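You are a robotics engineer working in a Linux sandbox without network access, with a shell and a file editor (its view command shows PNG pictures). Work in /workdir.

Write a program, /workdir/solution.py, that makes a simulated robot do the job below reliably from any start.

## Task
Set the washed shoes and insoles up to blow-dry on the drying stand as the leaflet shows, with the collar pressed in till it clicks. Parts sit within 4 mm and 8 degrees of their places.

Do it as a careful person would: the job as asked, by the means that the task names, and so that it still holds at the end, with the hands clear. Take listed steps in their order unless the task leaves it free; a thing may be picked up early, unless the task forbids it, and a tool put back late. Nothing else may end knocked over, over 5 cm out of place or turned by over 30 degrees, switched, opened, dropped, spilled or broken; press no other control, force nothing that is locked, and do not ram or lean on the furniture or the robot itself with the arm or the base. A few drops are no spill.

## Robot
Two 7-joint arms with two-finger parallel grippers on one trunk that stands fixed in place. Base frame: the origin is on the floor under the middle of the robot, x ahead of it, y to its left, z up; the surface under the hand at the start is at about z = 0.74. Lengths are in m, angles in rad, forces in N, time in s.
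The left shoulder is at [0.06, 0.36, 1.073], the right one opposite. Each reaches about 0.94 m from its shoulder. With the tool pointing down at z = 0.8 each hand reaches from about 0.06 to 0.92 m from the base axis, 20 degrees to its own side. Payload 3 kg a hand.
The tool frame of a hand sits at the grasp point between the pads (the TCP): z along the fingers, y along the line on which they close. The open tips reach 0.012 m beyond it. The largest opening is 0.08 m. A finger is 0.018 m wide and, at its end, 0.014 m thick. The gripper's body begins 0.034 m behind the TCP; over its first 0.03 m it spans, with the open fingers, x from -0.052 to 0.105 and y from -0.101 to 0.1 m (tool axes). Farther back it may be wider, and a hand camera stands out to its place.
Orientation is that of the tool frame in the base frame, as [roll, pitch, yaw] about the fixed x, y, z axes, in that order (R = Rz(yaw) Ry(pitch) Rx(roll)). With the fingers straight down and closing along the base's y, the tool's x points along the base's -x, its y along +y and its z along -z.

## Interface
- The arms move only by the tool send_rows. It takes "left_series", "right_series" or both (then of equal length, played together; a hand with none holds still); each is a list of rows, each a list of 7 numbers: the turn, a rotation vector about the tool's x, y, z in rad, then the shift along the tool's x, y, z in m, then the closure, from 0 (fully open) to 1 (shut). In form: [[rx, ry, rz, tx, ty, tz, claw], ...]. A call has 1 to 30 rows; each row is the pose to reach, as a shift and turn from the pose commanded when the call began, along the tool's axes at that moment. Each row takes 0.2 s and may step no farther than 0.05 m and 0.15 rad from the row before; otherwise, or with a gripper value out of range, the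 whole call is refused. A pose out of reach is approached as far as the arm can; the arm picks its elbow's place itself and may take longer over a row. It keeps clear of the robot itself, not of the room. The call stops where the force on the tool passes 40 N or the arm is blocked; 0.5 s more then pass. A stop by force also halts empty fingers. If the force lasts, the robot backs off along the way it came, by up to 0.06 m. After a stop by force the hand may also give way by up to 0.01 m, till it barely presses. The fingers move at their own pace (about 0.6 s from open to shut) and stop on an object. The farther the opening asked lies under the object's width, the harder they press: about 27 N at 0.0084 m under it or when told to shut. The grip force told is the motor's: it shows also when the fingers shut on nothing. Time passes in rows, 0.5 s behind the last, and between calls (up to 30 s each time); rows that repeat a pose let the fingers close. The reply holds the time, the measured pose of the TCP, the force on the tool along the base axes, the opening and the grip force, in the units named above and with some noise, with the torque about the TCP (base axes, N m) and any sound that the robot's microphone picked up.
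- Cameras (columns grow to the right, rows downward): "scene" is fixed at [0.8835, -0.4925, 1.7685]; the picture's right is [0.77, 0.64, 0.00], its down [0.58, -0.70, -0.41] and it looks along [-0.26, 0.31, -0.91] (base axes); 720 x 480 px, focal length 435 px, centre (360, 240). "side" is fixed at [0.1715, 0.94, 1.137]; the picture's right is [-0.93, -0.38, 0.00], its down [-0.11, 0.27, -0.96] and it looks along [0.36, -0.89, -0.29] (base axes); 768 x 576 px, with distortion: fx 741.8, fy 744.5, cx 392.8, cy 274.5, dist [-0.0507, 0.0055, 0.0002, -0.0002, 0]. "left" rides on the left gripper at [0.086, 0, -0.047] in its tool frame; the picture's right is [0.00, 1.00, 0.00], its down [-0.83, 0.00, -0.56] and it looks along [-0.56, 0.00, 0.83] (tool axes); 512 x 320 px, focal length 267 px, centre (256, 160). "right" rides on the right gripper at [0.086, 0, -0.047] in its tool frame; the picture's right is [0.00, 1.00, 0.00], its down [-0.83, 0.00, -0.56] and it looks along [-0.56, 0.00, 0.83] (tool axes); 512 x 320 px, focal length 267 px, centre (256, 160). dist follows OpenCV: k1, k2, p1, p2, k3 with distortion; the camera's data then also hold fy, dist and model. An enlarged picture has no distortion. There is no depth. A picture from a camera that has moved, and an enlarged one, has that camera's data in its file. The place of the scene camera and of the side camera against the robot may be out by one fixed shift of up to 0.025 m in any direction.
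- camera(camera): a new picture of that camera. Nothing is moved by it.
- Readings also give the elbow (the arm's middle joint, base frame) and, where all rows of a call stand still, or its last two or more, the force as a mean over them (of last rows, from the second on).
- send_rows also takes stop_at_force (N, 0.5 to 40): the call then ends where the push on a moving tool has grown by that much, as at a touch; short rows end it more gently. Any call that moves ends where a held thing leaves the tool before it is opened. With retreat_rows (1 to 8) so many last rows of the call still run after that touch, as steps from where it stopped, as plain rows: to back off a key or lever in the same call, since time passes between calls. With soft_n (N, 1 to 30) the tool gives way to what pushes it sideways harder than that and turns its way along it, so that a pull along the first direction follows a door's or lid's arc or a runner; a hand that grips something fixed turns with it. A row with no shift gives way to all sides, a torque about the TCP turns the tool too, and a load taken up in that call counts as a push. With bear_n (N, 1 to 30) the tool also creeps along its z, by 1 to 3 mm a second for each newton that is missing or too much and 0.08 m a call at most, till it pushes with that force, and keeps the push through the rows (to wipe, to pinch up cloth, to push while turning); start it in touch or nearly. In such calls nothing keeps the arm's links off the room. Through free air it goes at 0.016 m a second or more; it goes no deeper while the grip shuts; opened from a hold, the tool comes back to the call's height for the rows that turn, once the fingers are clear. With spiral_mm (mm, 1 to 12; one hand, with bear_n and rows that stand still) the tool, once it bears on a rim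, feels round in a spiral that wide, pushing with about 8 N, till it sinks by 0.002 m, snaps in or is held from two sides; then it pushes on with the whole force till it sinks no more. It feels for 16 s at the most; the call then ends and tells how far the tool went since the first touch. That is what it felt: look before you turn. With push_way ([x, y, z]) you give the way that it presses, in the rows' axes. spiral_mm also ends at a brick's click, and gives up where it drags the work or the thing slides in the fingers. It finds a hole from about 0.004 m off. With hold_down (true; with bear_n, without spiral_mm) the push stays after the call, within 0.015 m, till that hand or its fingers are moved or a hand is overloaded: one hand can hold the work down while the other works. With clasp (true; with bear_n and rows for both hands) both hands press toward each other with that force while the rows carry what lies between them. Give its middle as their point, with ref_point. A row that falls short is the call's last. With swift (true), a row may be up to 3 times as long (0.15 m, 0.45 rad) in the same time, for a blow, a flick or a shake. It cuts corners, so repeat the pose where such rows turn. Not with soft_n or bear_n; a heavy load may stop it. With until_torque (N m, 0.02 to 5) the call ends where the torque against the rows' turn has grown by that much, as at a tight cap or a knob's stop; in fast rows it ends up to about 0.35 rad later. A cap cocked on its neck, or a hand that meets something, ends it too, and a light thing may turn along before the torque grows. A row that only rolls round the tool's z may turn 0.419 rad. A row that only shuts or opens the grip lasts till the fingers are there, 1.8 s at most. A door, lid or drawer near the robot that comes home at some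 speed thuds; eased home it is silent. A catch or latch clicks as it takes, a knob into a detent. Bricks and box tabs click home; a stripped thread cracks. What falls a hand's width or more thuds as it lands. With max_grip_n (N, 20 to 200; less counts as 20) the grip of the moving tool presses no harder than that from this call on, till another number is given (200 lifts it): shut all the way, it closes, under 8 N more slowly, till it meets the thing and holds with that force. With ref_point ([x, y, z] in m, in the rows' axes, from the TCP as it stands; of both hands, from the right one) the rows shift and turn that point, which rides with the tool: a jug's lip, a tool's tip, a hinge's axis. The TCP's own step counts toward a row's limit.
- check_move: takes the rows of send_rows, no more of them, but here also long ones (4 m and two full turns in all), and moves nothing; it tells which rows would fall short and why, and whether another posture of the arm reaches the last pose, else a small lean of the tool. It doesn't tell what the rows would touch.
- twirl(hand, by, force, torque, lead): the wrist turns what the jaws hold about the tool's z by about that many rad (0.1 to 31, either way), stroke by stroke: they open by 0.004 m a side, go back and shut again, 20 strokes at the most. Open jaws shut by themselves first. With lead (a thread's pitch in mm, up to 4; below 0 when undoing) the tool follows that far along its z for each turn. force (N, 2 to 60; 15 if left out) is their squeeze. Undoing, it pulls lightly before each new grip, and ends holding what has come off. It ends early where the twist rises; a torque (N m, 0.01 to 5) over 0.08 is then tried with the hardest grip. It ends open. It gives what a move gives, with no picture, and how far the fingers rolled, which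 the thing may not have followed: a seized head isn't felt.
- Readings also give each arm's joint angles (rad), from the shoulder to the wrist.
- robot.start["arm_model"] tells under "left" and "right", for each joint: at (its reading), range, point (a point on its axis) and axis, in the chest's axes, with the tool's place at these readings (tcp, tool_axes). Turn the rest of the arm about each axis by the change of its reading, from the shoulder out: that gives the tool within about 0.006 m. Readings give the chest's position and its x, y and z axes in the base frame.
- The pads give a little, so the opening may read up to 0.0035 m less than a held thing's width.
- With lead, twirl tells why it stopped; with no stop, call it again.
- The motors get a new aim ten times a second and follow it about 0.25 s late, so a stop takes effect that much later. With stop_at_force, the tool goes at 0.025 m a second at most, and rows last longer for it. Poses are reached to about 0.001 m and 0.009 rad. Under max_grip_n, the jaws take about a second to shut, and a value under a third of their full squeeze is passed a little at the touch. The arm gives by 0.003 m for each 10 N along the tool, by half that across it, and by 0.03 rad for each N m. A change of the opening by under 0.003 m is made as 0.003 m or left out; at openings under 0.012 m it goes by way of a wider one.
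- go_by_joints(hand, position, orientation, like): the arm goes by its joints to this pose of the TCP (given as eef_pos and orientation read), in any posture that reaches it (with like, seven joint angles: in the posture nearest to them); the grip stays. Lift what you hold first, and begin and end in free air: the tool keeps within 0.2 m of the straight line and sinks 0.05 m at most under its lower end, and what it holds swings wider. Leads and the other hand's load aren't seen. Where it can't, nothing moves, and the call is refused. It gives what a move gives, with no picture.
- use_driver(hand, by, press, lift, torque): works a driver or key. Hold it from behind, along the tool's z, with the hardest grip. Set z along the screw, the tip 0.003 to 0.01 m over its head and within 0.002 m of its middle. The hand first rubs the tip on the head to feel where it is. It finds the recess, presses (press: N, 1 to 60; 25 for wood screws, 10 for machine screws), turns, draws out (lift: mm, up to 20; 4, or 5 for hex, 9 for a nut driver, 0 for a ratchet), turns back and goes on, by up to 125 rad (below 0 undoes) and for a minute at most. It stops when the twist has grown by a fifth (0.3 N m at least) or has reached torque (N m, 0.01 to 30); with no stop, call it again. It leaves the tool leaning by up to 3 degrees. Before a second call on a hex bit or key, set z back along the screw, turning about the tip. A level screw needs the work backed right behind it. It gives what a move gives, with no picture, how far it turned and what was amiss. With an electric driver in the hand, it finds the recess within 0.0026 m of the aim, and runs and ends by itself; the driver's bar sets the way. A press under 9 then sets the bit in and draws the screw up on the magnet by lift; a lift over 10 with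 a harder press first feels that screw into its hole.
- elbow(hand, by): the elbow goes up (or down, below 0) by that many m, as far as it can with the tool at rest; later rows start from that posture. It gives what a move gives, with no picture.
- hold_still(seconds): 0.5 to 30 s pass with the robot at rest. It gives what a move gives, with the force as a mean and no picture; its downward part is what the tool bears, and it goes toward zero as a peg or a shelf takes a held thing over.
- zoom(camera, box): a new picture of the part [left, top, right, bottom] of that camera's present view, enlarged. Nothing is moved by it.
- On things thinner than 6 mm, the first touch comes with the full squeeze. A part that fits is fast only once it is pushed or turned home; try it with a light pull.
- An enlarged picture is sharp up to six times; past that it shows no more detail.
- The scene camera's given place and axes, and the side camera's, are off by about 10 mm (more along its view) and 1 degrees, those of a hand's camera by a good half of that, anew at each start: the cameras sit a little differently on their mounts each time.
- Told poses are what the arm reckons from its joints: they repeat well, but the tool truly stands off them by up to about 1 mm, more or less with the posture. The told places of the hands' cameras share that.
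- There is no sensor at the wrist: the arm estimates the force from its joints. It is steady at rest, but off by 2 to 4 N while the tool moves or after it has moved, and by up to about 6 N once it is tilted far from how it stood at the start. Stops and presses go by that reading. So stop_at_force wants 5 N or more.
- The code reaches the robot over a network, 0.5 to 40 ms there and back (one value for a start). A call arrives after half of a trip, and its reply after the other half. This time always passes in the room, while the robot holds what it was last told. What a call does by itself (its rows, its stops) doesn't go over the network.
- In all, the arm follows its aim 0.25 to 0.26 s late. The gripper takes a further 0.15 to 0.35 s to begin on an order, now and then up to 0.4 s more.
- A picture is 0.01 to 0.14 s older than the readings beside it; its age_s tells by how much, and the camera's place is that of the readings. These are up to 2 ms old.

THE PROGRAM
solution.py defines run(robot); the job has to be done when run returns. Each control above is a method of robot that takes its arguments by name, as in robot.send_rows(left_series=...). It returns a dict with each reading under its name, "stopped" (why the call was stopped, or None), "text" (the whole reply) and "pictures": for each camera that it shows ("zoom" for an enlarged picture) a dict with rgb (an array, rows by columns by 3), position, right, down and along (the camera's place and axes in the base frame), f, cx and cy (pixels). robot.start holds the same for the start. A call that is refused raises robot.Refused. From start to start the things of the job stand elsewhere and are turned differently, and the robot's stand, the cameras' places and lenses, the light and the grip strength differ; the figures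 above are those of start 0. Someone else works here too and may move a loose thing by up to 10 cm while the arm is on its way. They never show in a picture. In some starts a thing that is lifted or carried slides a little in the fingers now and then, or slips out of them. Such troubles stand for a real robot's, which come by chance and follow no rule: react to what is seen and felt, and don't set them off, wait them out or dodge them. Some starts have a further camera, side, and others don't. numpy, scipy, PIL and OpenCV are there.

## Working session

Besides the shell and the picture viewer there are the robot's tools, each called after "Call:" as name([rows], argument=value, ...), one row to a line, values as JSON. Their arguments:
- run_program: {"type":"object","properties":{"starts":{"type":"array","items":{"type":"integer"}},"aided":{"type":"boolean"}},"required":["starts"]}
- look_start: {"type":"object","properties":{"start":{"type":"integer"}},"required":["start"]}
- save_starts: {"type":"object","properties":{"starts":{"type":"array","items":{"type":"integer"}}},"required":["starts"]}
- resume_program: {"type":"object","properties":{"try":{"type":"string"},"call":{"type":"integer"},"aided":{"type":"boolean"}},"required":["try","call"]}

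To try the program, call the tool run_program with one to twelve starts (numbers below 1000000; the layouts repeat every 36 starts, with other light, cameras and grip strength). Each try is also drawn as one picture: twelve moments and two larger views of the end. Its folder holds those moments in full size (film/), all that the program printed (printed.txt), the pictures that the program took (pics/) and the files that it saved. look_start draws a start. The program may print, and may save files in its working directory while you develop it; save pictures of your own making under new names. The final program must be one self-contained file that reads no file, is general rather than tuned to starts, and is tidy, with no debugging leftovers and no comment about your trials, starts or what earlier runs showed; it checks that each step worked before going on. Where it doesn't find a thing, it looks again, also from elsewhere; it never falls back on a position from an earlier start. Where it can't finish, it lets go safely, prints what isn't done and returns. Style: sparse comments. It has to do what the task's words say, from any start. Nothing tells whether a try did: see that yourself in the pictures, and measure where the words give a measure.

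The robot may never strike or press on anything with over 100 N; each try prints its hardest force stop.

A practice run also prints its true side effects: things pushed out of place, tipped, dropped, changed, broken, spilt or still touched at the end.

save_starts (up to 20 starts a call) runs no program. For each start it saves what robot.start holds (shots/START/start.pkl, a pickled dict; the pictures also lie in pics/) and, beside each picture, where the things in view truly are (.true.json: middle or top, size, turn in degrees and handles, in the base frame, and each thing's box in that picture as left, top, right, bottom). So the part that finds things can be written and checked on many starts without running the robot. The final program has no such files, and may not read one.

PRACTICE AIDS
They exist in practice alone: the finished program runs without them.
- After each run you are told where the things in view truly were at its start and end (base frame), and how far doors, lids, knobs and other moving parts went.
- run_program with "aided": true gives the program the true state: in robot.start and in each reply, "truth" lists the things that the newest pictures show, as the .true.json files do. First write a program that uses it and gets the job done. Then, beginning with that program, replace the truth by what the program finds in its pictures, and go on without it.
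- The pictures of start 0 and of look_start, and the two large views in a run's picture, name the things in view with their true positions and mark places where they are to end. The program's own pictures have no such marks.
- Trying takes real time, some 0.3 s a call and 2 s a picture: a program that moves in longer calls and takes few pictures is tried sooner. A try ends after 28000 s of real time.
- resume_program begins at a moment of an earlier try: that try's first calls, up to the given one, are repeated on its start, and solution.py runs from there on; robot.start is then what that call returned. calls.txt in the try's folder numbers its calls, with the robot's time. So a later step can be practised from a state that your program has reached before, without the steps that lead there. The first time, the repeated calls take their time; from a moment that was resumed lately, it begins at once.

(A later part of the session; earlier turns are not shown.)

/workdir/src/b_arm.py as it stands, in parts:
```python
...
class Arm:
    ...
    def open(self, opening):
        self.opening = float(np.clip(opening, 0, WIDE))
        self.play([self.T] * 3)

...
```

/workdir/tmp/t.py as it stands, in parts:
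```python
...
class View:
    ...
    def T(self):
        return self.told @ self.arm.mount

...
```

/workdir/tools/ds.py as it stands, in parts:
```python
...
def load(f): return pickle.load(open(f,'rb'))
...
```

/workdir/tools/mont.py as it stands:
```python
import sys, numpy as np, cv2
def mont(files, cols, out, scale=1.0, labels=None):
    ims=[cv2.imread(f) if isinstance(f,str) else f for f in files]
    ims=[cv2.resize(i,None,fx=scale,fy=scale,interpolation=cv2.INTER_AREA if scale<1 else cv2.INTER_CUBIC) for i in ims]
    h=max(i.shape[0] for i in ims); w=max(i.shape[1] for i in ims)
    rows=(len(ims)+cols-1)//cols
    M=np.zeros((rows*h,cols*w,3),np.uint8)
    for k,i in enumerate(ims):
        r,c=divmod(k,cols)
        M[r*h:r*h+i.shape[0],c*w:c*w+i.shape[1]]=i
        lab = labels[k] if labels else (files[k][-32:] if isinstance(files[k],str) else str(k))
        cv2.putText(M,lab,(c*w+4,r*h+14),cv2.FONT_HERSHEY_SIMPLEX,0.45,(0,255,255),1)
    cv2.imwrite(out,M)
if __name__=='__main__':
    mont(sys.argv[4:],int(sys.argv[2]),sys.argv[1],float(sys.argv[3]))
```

```bash
cd /workdir; cat src/f_job.py src/z_dev.py
```

```text
# ---------------------------------------------------------------- the job

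PARK = {'left': shift(370, 430, 380) @ turn(z=-90) @ DOWN, 'right': shift(370, -350, 380) @ turn(z=-90) @ DOWN}
NARROWING = (6, 4, 2.5, 1.5, 1, 1)


class Job:
    def __init__(self, robot):
        self.arms = {side: Arm(robot, side) for side in SIDES}
        self.things = []
        self.seated = {}

    def all(self, kind):
        return [thing for thing in self.things if thing.kind is kind]

    def others(self, *things):
        return [other for other in self.things if other not in things]

    @property
    def stand(self):
        return self.all(STAND)[0]

    def go(self, arm, T):
        arm.follow(Room(self.others(arm.held)).route(arm, T))

    def park(self, arm):
        if apart(arm.T, PARK[arm.side])[0] > 20:
            self.go(arm, PARK[arm.side])
            arm.unwind()

    def use(self, side):
        self.park(self.arms[SIDES[side == 'left']])
        return self.arms[side]

    def view(self, side, target, distance, heading=None, thing=None):
        arm = self.use(side)
        T = Room(self.things).viewpoint(side, np.array(target, float), distance, heading)[1]
        if T is None:
            raise Mishap('no place to look from')
        arm.opening = WIDE
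        self.go(arm, T)
        if T[2, 3] > 200:
            arm.unwind()
        return arm.picture(thing)

    def survey(self):
        views = [self.view(side, (x, sign * y, 0), 430) for side, sign in zip(SIDES, (1, -1))
                 for x, y in ((470, 130), (820, 130), (820, 400), (470, 400))]
        self.find_all(views)
        stand = self.stand
        for side, headings in (('right', (-50, 20, 90)), ('left', (-90, -20, 50))):
            views += [self.view(side, stand.middle, 330, heading) for heading in headings]
        fit(stand, views, self.others(stand), (8, 6, 4, 3, 2, 1.5, 1.5), ON_TABLE, calibrate=True)
        for thing in self.others(stand):
            self.track(thing, views)

    def track(self, thing, views):
        spread = LOOSE if thing.kind in (INSOLE, DRYER) else ON_TABLE
        spread = spread * (1, 1, 1, 1, 1, 1e-4 if len(thing.kind.twins) > 2 else 1)
        return fit(thing, views, self.others(thing), NARROWING, spread)

    def stations(self, thing, room):
        """Free places where the thing can be put down to be taken anew."""
        kind, stops = thing.kind, []
        spots = [(x, y) for x in range(420, 700, 45) for y in range(-360, 361, 45)]
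        spots = [s for s in spots if room.to_things([(*s, 15)], 200) > thing.mesh.radius + 25]
        spots.sort(key=lambda s: abs(s[0] - 540) + abs(s[1]))
        chosen = []
        for spot in spots:
            if len(chosen) < 4 and all(length(np.subtract(spot, other)) > 120 for other in chosen):
                chosen.append(spot)
        yaws = (0,) if len(kind.twins) > 2 else range(0, 360 // len(kind.twins), 30)
        for spot, yaw, rest in itertools.product(chosen, yaws, kind.rests):
            T = turn(z=yaw) @ rest
            stops.append(Stop(kind, [shift(*(spot - apply(T, thing.mesh.centre)[:2])) @ T]))
        if kind is DRYER:
            stops += [Stop(kind, [holder.T @ IN_HOLDER.local @ turn(z=yaw)], seat=IN_HOLDER, base=holder)
                      for holder in self.all(HOLDER) for yaw in range(0, 360, 15)]
        return stops

    def plan(self, thing, seat):
        kind, room, home = thing.kind, Room(self.others(thing)), self.stand.T @ seat.local
        source, goal = Stop(kind, [thing.T]), Stop(kind, [home], seat=seat, base=self.stand)
        if kind is INSOLE:
            upright = pose(turn(z=np.degrees(np.arctan2(thing.T[1, 0], thing.T[0, 0])))[:3, :3], thing.T[:3, 3])
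            leans = span(15, 3)
            source = Stop(kind, [upright @ shift(z=10) @ turn(x=a) @ shift(z=-10) for a in leans], (leans / 3) ** 2)
            leans = span(21, 3)
            sunk = np.minimum(20, 2.1 / np.tan(np.radians(abs(leans) + 0.01)))
            goal = Stop(kind, [home @ shift(z=20 - d / 2) @ turn(x=a) @ shift(z=-d / 2) for a, d in zip(leans, sunk)],
                        (leans / 5) ** 2, seat, self.stand)
        cost, carries = cheapest(room, kind.grasps, [source, goal], (0, 0))
        if cost > 28 and kind is not INSOLE:
            cost, carries = cheapest(room, kind.grasps, [source, goal, *self.stations(thing, room)], (0, 0))
        return cost, carries

    def take(self, arm, thing, where, grasp, opening):
        """Grips the thing as if it lay at where, and lifts it."""
        seen_as = inv(thing.T) @ where
        arm.opening = opening
        self.go(arm, where @ grasp.T @ shift(z=-STANDOFF))
        for back in (55, 0):
            self.track(thing, [arm.picture(thing)])
            T = thing.T @ seen_as @ grasp.T
            arm.line(T @ shift(z=-max(back, 45)))
        arm.settle(T @ shift(z=-45))
        if arm.feel(T, 9):
            raise Mishap(f'the hand met something on its way to the {thing.kind.name}')
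        arm.open(0)
        if abs(arm.gap - grasp.width) > 5 or not arm.holding():
            raise Mishap(f'the {thing.kind.name} is not between the fingers')
        arm.held, arm.grip = thing, grasp.T
        arm.line(shift(z=35) @ arm.T, 8)

    def check_grip(self, arm):
        thing = arm.held
        found = fit(thing, [arm.picture(thing)], self.others(thing), NARROWING, (2, 0.4, 2, 0.02, 0.1, 0.02), arm.T)
        arm.grip = inv(thing.T) @ arm.T
        return found

    def put(self, arm, stop, where, opening):
        thing, seat, base = arm.held, stop.seat, stop.base
        depth = seat.depth if seat else 0
        local = inv(base.T) @ where if base else None
        way = where[:3, 2] if depth else UP

        def above(height):
            return shift(*(height * way)) @ (base.T @ local if base else where) @ arm.grip

        self.go(arm, above(depth + 35))
        for height in (depth + 12, depth + 4):
            if base:
                self.track(base, [arm.picture()])
            self.check_grip(arm)
            arm.settle(above(height))

        def left():
            return dot(arm.T[:3, 3] - above(0)[:3, 3], way)

        arm.feel(above(-3), 7)
        if depth and left() > 2.5 and thing.kind is not INSOLE:
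            arm.play([arm.T] * 5, bear_n=seat.push, spiral_mm=4, push_way=(-way @ arm.T[:3, :3]).tolist())
        elif seat and seat.push > 7:
            arm.play([arm.T] * 10, bear_n=seat.push, push_way=(-way @ arm.T[:3, :3]).tolist())
        log('put: left', round(left(), 1))
        arm.held = None
        arm.open(min(opening, arm.gap + 12))
        arm.line(arm.T @ shift(z=-STANDOFF), 12)
        self.track(thing, [arm.picture(thing)])

    def bring(self, seats):
        """Fills one of the seats."""
        kind = seats[0].kind
        seat = max(seats, key=lambda s: (self.stand.T @ s.local)[0, 3])
        free = [t for t in self.all(kind) if t not in self.seated.values()]
        for _ in range(4):
            plans = [(*self.plan(thing, seat), thing) for thing in free]
            cost, carries, thing = min(plans, key=lambda plan: plan[0])
            log('plan', kind.name, round(cost, 1), len(carries))
            if not carries:
                raise Mishap(f'no way to bring the {kind.name}')
            source, stop, side, g = carries[0]
            arm = self.use(SIDES[side])
            where, opening = source.choice(side, g)
            self.take(arm, thing, where, kind.grasps[g], opening)
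            self.put(arm, stop, *stop.choice(side, g))
            if stop.seat is seat:
                self.seated[seat] = thing
                return
            free = [thing]

    def work(self):
        self.survey()
        for seats in STEPS:
            for _ in seats:
                self.bring([seat for seat in seats if seat not in self.seated])
        for arm in self.arms.values():
            self.park(arm)


def run(robot):
    Job(robot).work()


# ---------------------------------------------------------------- development only
import pickle, time, traceback
np.set_printoptions(suppress=True, precision=2, linewidth=200)
NAMES = {'drying stand': STAND, 'leaflet': LEAFLET, 'wooden insole holder': RACK, 'wooden dryer holder': HOLDER,
         'washed green shoe': SHOE, 'washed insole': INSOLE, 'pipe joiner': JOINER, 'air spout': SPOUT,
         'scent cartridge': CARTRIDGE, 'dryer collar': COLLAR, 'travel hair dryer': DRYER}
DEV = dict(n=0, t=0, truth={}, views=[])
LOG = open('log.txt', 'w') if __name__ != 'solution' else None
def log(*a): print('[%d %.0fs]' % (DEV['n'], DEV['t']), *a, file=LOG, flush=True)
def six(T):
    return np.r_[T[:3, 3], Rotation.from_matrix(T[:3, :3]).as_euler('xyz', degrees=True)].round(1)
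class Spy:
    def __init__(s, robot):
        s.robot, s.start, s.Refused = robot, robot.start, robot.Refused
        s.note(robot.start)
    def note(s, r):
        DEV['t'] = r.get('time', DEV['t'])
        if r.get('truth') and r.get('pictures'): DEV['now'] = r['truth']; DEV.setdefault('alltruth', []).extend(r['truth'])
    def __getattr__(s, name):
        def call(**kw):
            DEV['n'] += 1
            r = getattr(s.robot, name)(**kw)
            s.note(r)
            opts = {k: v for k, v in kw.items() if 'series' not in k}
            if name == 'send_rows':
                side = 'left' if 'left_series' in kw else 'right'
                snd = [l for l in r['text'].split('\n') if 'sound' in l.lower() or 'heard' in l.lower()]
                if r['stopped'] or 'bear_n' in kw or snd:
                    log('  rows', {k: v for k, v in opts.items() if k != 'push_way'}, 'F', np.array(r[side + '_contact_force']), 'gap', r[side + '_finger_gap'], 'STOP', (r['stopped'] or '')[:150], snd)
                if 'bear_n' in kw and not DEV.get('shown'):
                    DEV['shown'] = 1; log({k: v for k, v in r.items() if k not in ('truth', 'pictures', 'arm_model') and 'left' not in k and 'right' not in k and k != 'text'}); log(r['text'][:300])
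            if name == 'go_by_joints': log('  unwind', kw['hand'], r['stopped'])
            return r
        return call
def from_truth(job, views):
    seen = []
    for t in DEV['alltruth']:
        kind = NAMES[t['name']]; c = np.array(t['centre']) * 1000 - TABLE
        if any(k is kind and length(c - d) < 15 for k, d in seen): continue
        seen.append((kind, c))
        T = shift(c[0], c[1], 0) @ turn(z=t['yaw'])
        if kind is INSOLE: T = T @ shift(z=9.7)
        thing = Thing(kind, T)
        if kind is DRYER:
            best = []
            for rest in (DRYER.rests if t['tilt'] > 45 else [np.eye(4)]):
                R = turn(z=t['yaw']) @ rest
                th = Thing(kind, shift(*(c - apply(R, kind.mesh.centre))) @ R)
                best.append((fit(th, views, [], (10, 8, 6, 4, 3, 2), LOOSE), th))
            thing = max(best, key=lambda b: b[0])[1]
        job.things.append(thing)
    log('things', [t.kind.name for t in job.things])
if not hasattr(Job, 'find_all'): Job.find_all = from_truth
_fit = fit
def fit(thing, views, others, reaches, spread, frame=None, calibrate=False):
    before = thing.T.copy()
    q = _fit(thing, views, others, reaches, spread, frame, calibrate)
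    if frame is None: log(' fit', thing.kind.name, len(views), 'q %.2f' % q, six(thing.T), 'moved %.1f %.1f' % apart(before, thing.T))
    else: log(' grip', thing.kind.name, 'q %.2f' % q, 'delta', six(inv(frame) @ thing.T @ inv(before) @ frame))
    if calibrate: log('mounts', {v.arm.side: six(v.arm.mount) for v in views})
    if len(views) == 1:
        v = views[0]; im = cv2.convertScaleAbs(v.rgb[..., ::-1], alpha=1.2)
        for u in v.project(v.outline(thing, others)[0])[0]: cv2.circle(im, tuple(int(x) for x in (u - 0.5) * 16), 8, (0, 0, 255), -1, cv2.LINE_AA, 4)
        cv2.imwrite('fit_%03d_%s.jpg' % (DEV['n'], thing.kind.name[:6].strip()), im)
    return q
_open = Arm.open
def open_(s, o):
    _open(s, o); log('  open', s.side, round(o, 1), '-> gap', round(s.gap, 1), 'F', s.force, 'q', s.joints)
Arm.open = open_
_take = Job.take
def take(s, arm, thing, where, grasp, opening):
    log('TAKE', arm.side, thing.kind.name, 'grasp', six(grasp.T @ DOWN), 'opening', opening, 'tool', six(where @ grasp.T @ DOWN))
    _take(s, arm, thing, where, grasp, opening)
Job.take = take
_put = Job.put
def put(s, arm, stop, where, opening):
    log('PUT', six(where), 'tool', six(where @ arm.grip @ DOWN), 'F', arm.force)
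    _put(s, arm, stop, where, opening)
Job.put = put
_run = run
def run(robot):
    t0 = time.time()
    try: _run(Spy(robot))
    except Exception: log(traceback.format_exc()); print(traceback.format_exc()[-200:])
    print('real time', time.time() - t0)
```

View /workdir/start0/pics/000_scene.png

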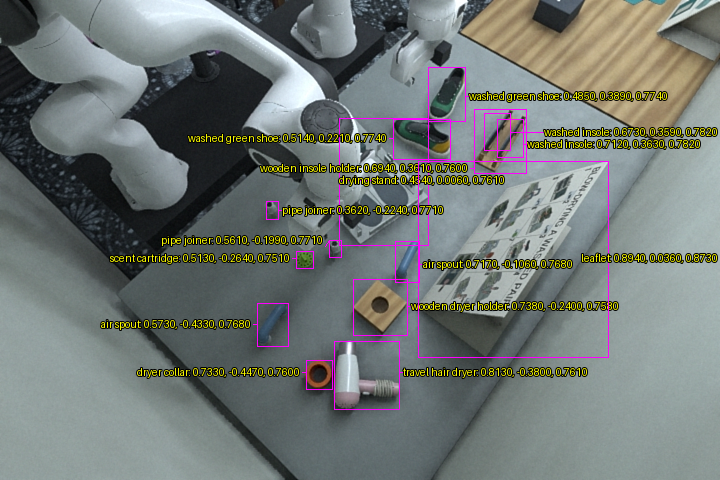

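```bash
cd /workdir; ls runs runs/011_start8 tmp tools shots/0 shots/0/pics; python3 -c "
import numpy as np
np.set_printoptions(suppress=True,precision=1,linewidth=200)
a=np.load('tmp/shoe3.npy')
for r in a: print(r.T)
"; cat runs/011_start8/log.txt | cut -c1-220 | tail -80
```

```text
runs:
001_start0
003_start0
004_start0
005_start1
006_start1
007_start1
008_start3
009_start3
010_start3
011_start8

runs/011_start8:
calls.txt
film
film.png
fit_034_shoe.jpg
fit_036_shoe.jpg
fit_045_stand.jpg
fit_046_shoe.jpg
fit_050_stand.jpg
fit_051_shoe.jpg
fit_058_shoe.jpg
fit_060_shoe.jpg
fit_062_shoe.jpg
fit_071_stand.jpg
fit_072_shoe.jpg
fit_076_stand.jpg
fit_077_shoe.jpg
fit_084_shoe.jpg
fit_086_insole.jpg
fit_088_insole.jpg
fit_097_stand.jpg
fit_098_insole.jpg
fit_102_stand.jpg
fit_103_insole.jpg
fit_110_insole.jpg
fit_112_insole.jpg
fit_114_insole.jpg
log.txt
pics
printed.txt
solution.py

shots/0:
pics
start.pkl

shots/0/pics:
000_left.json
000_left.png
000_left.true.json
000_right.json
000_right.png
000_right.true.json
000_scene.json
000_scene.png
000_scene.true.json
000_side.json
000_side.png
000_side.true.json

tmp:
a.png
b.png
c.png
data1.pkl
data1.pkl.cal
e1.py
fp.py
fq.py
fq2.py
fq3.py
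fs.py
fs2.py
lf.py
lf2.py
shoe.npy
shoe2.npy
shoe3.npy
t.py
v.py

tools:
ba.py
ds.py
eng.py
fitdev.py
meas.py
mont.py
tab.py
[[ 89.9  83.   64.1  34.9   5.1 -34.9 -63.3 -82.1 -89.1]
 [  0.   18.1  27.8  28.1  28.6  31.   27.1  14.2   0. ]
 [  1.1   0.    0.    0.    0.    0.    1.6   6.8  10. ]]
[[ 93.6  85.7  65.2  35.1   4.6 -35.8 -64.  -83.9 -92.7]
 [  0.   20.4  29.6  30.   29.9  34.   28.7  13.7   0. ]
 [  7.9   7.6   6.6   8.4   8.5   9.6  11.1  16.   19.2]]
[[ 87.9  81.1  63.9  35.5   2.2 -34.  -64.6 -84.1 -90.2]
 [  0.   16.4  24.4  25.   25.9  31.4  27.5  15.2   0. ]
 [ 22.6  22.8  23.4  22.   19.7  17.7  18.   21.6  24.3]]
[[ 88.5  82.2  64.3  38.7  11.5 -30.1 -58.7 -80.  -83.4]
 [  0.   16.8  23.9  25.1  25.8  28.8  27.2  13.2   0. ]
 [ 38.6  35.5  36.1  35.   37.1  30.9  26.2  30.1  26.7]]
[[ 82.2  76.1  62.9  39.4  16.3  -4.8 -32.  -45.8 -49.8]
 [  0.   12.7  19.9  22.1  23.3  21.5  17.7   9.8   0. ]
 [ 61.7  63.3  54.3  49.9  60.1  51.9  38.3  36.   35. ]]
[[ 79.9  73.6  62.3  33.8  16.8  -3.3 -29.9 -38.1 -41.9]
 [  0.   11.5  18.9  18.7  22.5  19.6  14.7   8.4   0. ]
 [ 66.3  66.   58.2  56.3  67.1  59.   45.4  41.6  41.8]]
[32 62s]  fit joiner 14 q 0.55 [ 509.3 -109.9   -0.     0.    -0.    98. ] moved 1.2 0.0
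[32 62s]  fit spout 14 q 0.53 [ 451.1 -226.5   -0.    -0.     0.   -10.9] moved 0.5 0.1
[32 62s]  fit shoe 14 q 0.65 [642.9 391.4   0.   -0.   -0.  -92. ] moved 1.0 0.0
[32 62s]  fit insole 14 q 0.75 [772.2 398.9   7.7   3.9  -0.8 -85.9] moved 2.9 3.9
[32 62s]  fit joiner 14 q 0.68 [ 404.7 -118.3   -0.     0.     0.    88. ] moved 2.4 0.0
[32 62s]  fit spout 14 q 0.55 [ 587.9 -102.2   -0.    -0.     0.   -56.1] moved 0.8 1.1
[32 62s]  fit cartridge 14 q 0.66 [ 560.1 -239.3   -0.     0.    -0.  -123.3] moved 0.3 0.7
[32 62s]  fit dryer 14 q 0.56 [ 747.2 -154.6    2.5    2.4   -0.9 -102.7] moved 2.1 1.8
[32 62s]  fit collar 14 q 0.43 [ 672.4 -371.6   -0.     0.     0.   -40. ] moved 0.8 0.0
[32 62s]  fit dryer holder 14 q 0.63 [ 740.  -150.    -0.     0.    -0.  -100.5] moved 2.0 1.5
[32 62s]  fit insole rack 14 q 0.73 [750.6 397.7  -0.    0.    0.  -86.2] moved 0.8 0.2
[32 62s]  fit leaflet 14 q 0.80 [913.8  65.3   0.   -0.   -0.  -89.2] moved 1.5 0.2
[32 62s] plan shoe 12.8 1
[32 62s] TAKE left shoe grasp [14.  0. 40. 10.  0.  0.] opening 71.5 tool [642.4 377.4  40.   10.   -0.  -92. ]
[34 69s]  fit shoe 1 q 0.94 [642.9 390.4   0.   -0.   -0.  -92.2] moved 1.0 0.1
[36 70s]  fit shoe 1 q 0.92 [642.9 390.7   0.   -0.   -0.  -92.1] moved 0.3 0.1
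[42 78s]   open left 0 -> gap 53.7 F [-0.8 -0.7 -0.7] q [-0.14  0.57  0.09  2.19 -0.13  0.2  -1.55]
[43 80s] PUT [ 614.9   87.8   10.3    0.     0.  -178.6] tool [ 600.9   87.5   50.3   10.     0.  -178.6] F [-0.7 -0.2 -2.9]
[45 84s]  fit stand 1 q 0.74 [ 553.9  130.4    0.     0.     0.  -178.7] moved 0.0 0.1
[46 84s]  grip shoe q 0.85 delta [ 1.3 -0.   0.5 -0.7  0.8  0.9]
[50 88s]  fit stand 1 q 0.76 [ 553.9  130.5    0.     0.     0.  -178.7] moved 0.2 0.1
[51 88s]  grip shoe q 0.93 delta [-0.2 -0.1 -3.1  0.7 -2.  -0.1]
[55 92s]   rows {'stop_at_force': 7} F [-0.5  1.3 -0.1] gap 0.0535 STOP stopped in row 2 (left hand): the force on the tool changed by as much as was asked; the commanded pose now lies on the row's line, as far along as 
[55 92s] put: left 4.2
[56 93s]   open left 65.5 -> gap 65.6 F [ 0.3  1.4 -0.1] q [-0.06  0.67  0.48  2.05 -0.35  0.42 -2.47]
[58 96s]  fit shoe 1 q 0.78 [ 617.1   86.6   14.6    0.2    0.3 -178.3] moved 2.6 0.3
[58 96s] plan shoe 14.0 1
[58 96s] TAKE left shoe grasp [ 14.    0.   40.  -10.3  14.8 177.3] opening 71.5 tool [346.5 430.   40.  -10.3  14.8 -36.1]
[60 102s]  fit shoe 1 q 0.91 [358.  422.3   0.    0.    0.  146.4] moved 0.2 0.2
[62 103s]  fit shoe 1 q 0.89 [358.3 422.4   0.   -0.    0.  146.4] moved 0.3 0.0
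[68 110s]   open left 0 -> gap 53.7 F [-1.9  0.4  0.1] q [-0.48  0.17  0.22  2.82 -0.26  0.47 -0.62]
[69 112s] PUT [ 612.8  175.9   10.3    0.     0.  -178.7] tool [598.8 175.6  50.3 -10.3  14.8  -1.4] F [-0.4  0.  -1.8]
[71 116s]  fit stand 1 q 0.89 [ 554.8  130.3    0.     0.     0.  -178.6] moved 1.0 0.1
[72 116s]  grip shoe q 0.99 delta [ 0.7 -0.8 -1.9  0.1  0.  -0.6]
[76 119s]  fit stand 1 q 0.89 [ 554.4  130.5    0.     0.     0.  -178.7] moved 0.4 0.1
[77 119s]  grip shoe q 0.95 delta [ 0.6 -0.1 -0.6  0.1 -1.   0.5]
[81 123s]   rows {'stop_at_force': 7} F [-1.9  1.6  2.1] gap 0.0537 STOP stopped in row 2 (left hand): the force on the tool changed by as much as was asked; the commanded pose now lies on the row's line, as far along as
[81 123s] put: left 4.8
[82 124s]   open left 65.7 -> gap 65.6 F [-1.7  0.4  0.5] q [-0.09  0.65  0.37  1.95  0.01  0.81  0.23]
[84 127s]  fit shoe 1 q 0.72 [ 614.   176.6   15.2   -0.2    0.2 -178.6] moved 0.7 0.1
[84 127s] plan insole 17.9 1
[84 127s] TAKE left insole grasp [-15.   0.  34.   0. -15.   0.] opening 20 tool [772.4 413.9  41.7  -3.1 -15.  -85.1]
[86 136s]  fit insole 1 q 0.96 [771.9 398.4   8.4   3.   -1.6 -86.3] moved 0.9 1.2
[88 137s]  fit insole 1 q 0.97 [772.4 397.1   8.1   3.4  -0.9 -86.2] moved 1.4 0.8
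[94 146s]   open left 0 -> gap 3.5 F [-1.3  1.6  0.4] q [-0.5   1.02  0.5   1.38 -0.21  0.91 -1.55]
[95 147s] PUT [ 616.9   30.4   10.4   -6.     0.  -178.7] tool [ 632.    27.1   44.2   -6.2  -14.9 -177.1] F [-2.   1.1 -0.8]
[97 153s]  fit stand 1 q 0.75 [ 553.4  130.6    0.     0.     0.  -178.6] moved 1.0 0.1
[98 153s]  grip insole q 0.97 delta [ 3.   0.2 -0.2  0.6  5.  -0.2]
[102 156s]  fit stand 1 q 0.79 [ 553.2  130.1    0.     0.     0.  -178.5] moved 0.5 0.1
[103 156s]  grip insole q 0.88 delta [ 2.6  0.1  0.1  0.8  3.9 -0.4]
[107 160s]   rows {'stop_at_force': 7} F [-1.8  0.8  1.9] gap 0.0035 STOP stopped in row 2 (left hand): the force on the tool changed by as much as was asked; the commanded pose now lies on the row's line, as far along a
[107 160s] put: left 24.9
[108 162s]   open left 11 -> gap 11.3 F [0.  0.  0.4] q [-0.01  1.1   0.77  1.28 -0.5   1.4  -2.35]
[109 164s]   rows {} F [-1.8  0.4 -0.6] gap 0.0113 STOP  ['heard: thud']
[110 164s]  fit insole 1 q 0.31 [ 621.7   29.1   39.1  -11.8    1.9 -178.4] moved 7.6 6.1
[110 164s] plan insole 16.5 1
[110 164s] TAKE left insole grasp [10.  0. 39.  0.  0.  0.] opening 20 tool [731.7 386.8  49.9   0.    0.  -85.8]
[112 170s]  fit insole 1 q 0.59 [738.  381.9  -2.8  11.4  -4.  -84.8] moved 21.4 9.4
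[114 172s]  fit insole 1 q 0.41 [748.3 379.6 -11.5  22.4   4.7 -81.9] moved 13.7 14.3
[119 179s]   rows {'stop_at_force': 9} F [-0.3  0.6  0.7] gap 0.0205 STOP stopped in row 12 (left hand): the force on the tool changed by as much as was asked; the commanded pose now lies on the row's line, as far along 
[119 179s] Traceback (most recent call last):
  File "solution.py", line 1056, in run
    try: _run(Spy(robot))
         ~~~~^^^^^^^^^^^^
  File "solution.py", line 971, in run
    Job(robot).work()
    ~~~~~~~~~~~~~~~^^
  File "solution.py", line 965, in work
    self.bring([seat for seat in seats if seat not in self.seated])
    ~~~~~~~~~~^^^^^^^^^^^^^^^^^^^^^^^^^^^^^^^^^^^^^^^^^^^^^^^^^^^^^
  File "solution.py", line 954, in bring
    self.take(arm, thing, where, kind.grasps[g], opening)
    ~~~~~~~~~^^^^^^^^^^^^^^^^^^^^^^^^^^^^^^^^^^^^^^^^^^^^
  File "solution.py", line 1046, in take
    _take(s, arm, thing, where, grasp, opening)
    ~~~~~^^^^^^^^^^^^^^^^^^^^^^^^^^^^^^^^^^^^^^
  File "solution.py", line 897, in take
    raise Mishap(f'the hand met something on its way to the {thing.kind.name}')
<run_path>.Mishap: the hand met something on its way to the insole
```

```bash
cd /workdir; python3 - <<'E'
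import pickle,numpy as np
from scipy.spatial.transform import Rotation as R
np.set_printoptions(suppress=True,precision=2,linewidth=200)
for k in range(12):
    s=pickle.load(open(f'shots/{k}/start.pkl','rb'))
    out=[]
    for side in('left','right'):
        p=s['pictures'][side]; Rm=R.from_euler('xyz',s[side+'_orientation']).as_matrix()
        out.append((np.round(Rm.T@(np.array(p['position'])-s[side+'_eef_pos'])*1000,1), np.round(Rm.T@p['along'],3), round(p['f'],1),p['cx'],p['cy'],p['rgb'].shape))
    p=s['pictures']['scene']
    print(k,*out[0],*out[1][:3],list(s['pictures']),np.round(p['position'],2),round(p['f']),np.round(s['chest position'],3))
E
python3 tools/mont.py tmp/a.png 4 0.62 $(for k in 0 1 2 3 4 5 6 7 8 9 10 11; do python3 -c "
import pickle,cv2
s=pickle.load(open('shots/$k/start.pkl','rb')); cv2.imwrite('tmp/sc$k.png',s['pictures']['scene']['rgb'][...,::-1]); print('tmp/sc$k.png')"; done)
```

```text
0 [ 86.4  -0.2 -46.5] [-0.56  0.    0.83] 266.7 256.0 160.0 (320, 512, 3) [ 85.6   0.7 -48.2] [-0.56 -0.    0.83] 266.7 ['scene', 'right', 'left', 'side'] [ 0.88 -0.49  1.77] 435 [ 0.   -0.    1.07]
1 [ 85.9   0.5 -46.5] [-0.56  0.    0.83] 266.7 256.0 160.0 (320, 512, 3) [ 85.4   0.  -48.2] [-0.56  0.    0.83] 266.7 ['scene', 'right', 'left', 'side'] [0.24 0.64 1.43] 506 [-0.    0.    1.07]
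2 [ 85.7   0.6 -46.6] [-0.56 -0.    0.83] 266.7 256.0 160.0 (320, 512, 3) [ 85.3  -0.3 -48.2] [-0.56 -0.    0.83] 266.7 ['scene', 'right', 'left', 'side'] [0.88 0.64 1.57] 497 [0.   0.   1.07]
3 [ 86.2   0.3 -46.6] [-0.56  0.    0.83] 266.7 256.0 160.0 (320, 512, 3) [ 85.5   0.3 -48. ] [-0.56  0.    0.83] 266.7 ['scene', 'right', 'left', 'side'] [0.88 0.51 1.64] 419 [-0.    0.    1.07]
4 [ 86.    0.8 -46.3] [-0.56 -0.    0.83] 266.7 256.0 160.0 (320, 512, 3) [ 85.5   0.1 -48.1] [-0.56  0.    0.83] 266.7 ['scene', 'right', 'left', 'side'] [0.9  0.63 1.54] 471 [-0.   -0.    1.07]
5 [ 85.9  -0.6 -46.7] [-0.56 -0.    0.83] 266.7 256.0 160.0 (320, 512, 3) [ 86.1   0.5 -47.9] [-0.56 -0.    0.83] 266.7 ['scene', 'right', 'left', 'side'] [0.93 1.2  1.7 ] 659 [0.   0.   1.07]
6 [ 86.1  -0.6 -46.5] [-0.56 -0.    0.83] 266.7 256.0 160.0 (320, 512, 3) [ 85.9   0.6 -48.2] [-0.56 -0.    0.83] 266.7 ['scene', 'right', 'left', 'side'] [0.77 0.72 1.57] 422 [-0.   -0.    1.07]
7 [ 85.   -0.2 -46.7] [-0.56  0.    0.83] 266.7 256.0 160.0 (320, 512, 3) [ 86.   -0.3 -48.5] [-0.56  0.    0.83] 266.7 ['scene', 'right', 'left', 'side'] [0.96 0.55 1.63] 413 [-0.    0.    1.07]
8 [ 85.1  -0.3 -46.5] [-0.56  0.    0.83] 266.7 256.0 160.0 (320, 512, 3) [ 86.1  -0.3 -48.3] [-0.56 -0.    0.83] 266.7 ['scene', 'right', 'left', 'side'] [0.14 0.97 1.77] 659 [-0.    0.    1.07]
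9 [ 85.3  -0.6 -46.3] [-0.56  0.    0.83] 266.7 256.0 160.0 (320, 512, 3) [ 86.3   0.  -48.4] [-0.56  0.    0.83] 266.7 ['scene', 'right', 'left', 'side'] [0.76 0.66 1.58] 420 [-0.    0.    1.07]
10 [ 85.5  -0.4 -46.1] [-0.56 -0.    0.83] 266.7 256.0 160.0 (320, 512, 3) [ 86.1  -0.2 -48.2] [-0.56 -0.    0.83] 266.7 ['scene', 'right', 'left', 'side'] [0.97 0.69 1.59] 473 [ 0.   -0.    1.07]
11 [ 86.2   0.1 -46.7] [-0.56  0.    0.83] 266.7 256.0 160.0 (320, 512, 3) [ 85.4   0.4 -48.4] [-0.56 -0.    0.83] 266.7 ['scene', 'right', 'left', 'side'] [-0.4   1.5   2.16] 659 [ 0.   -0.    1.07]
```

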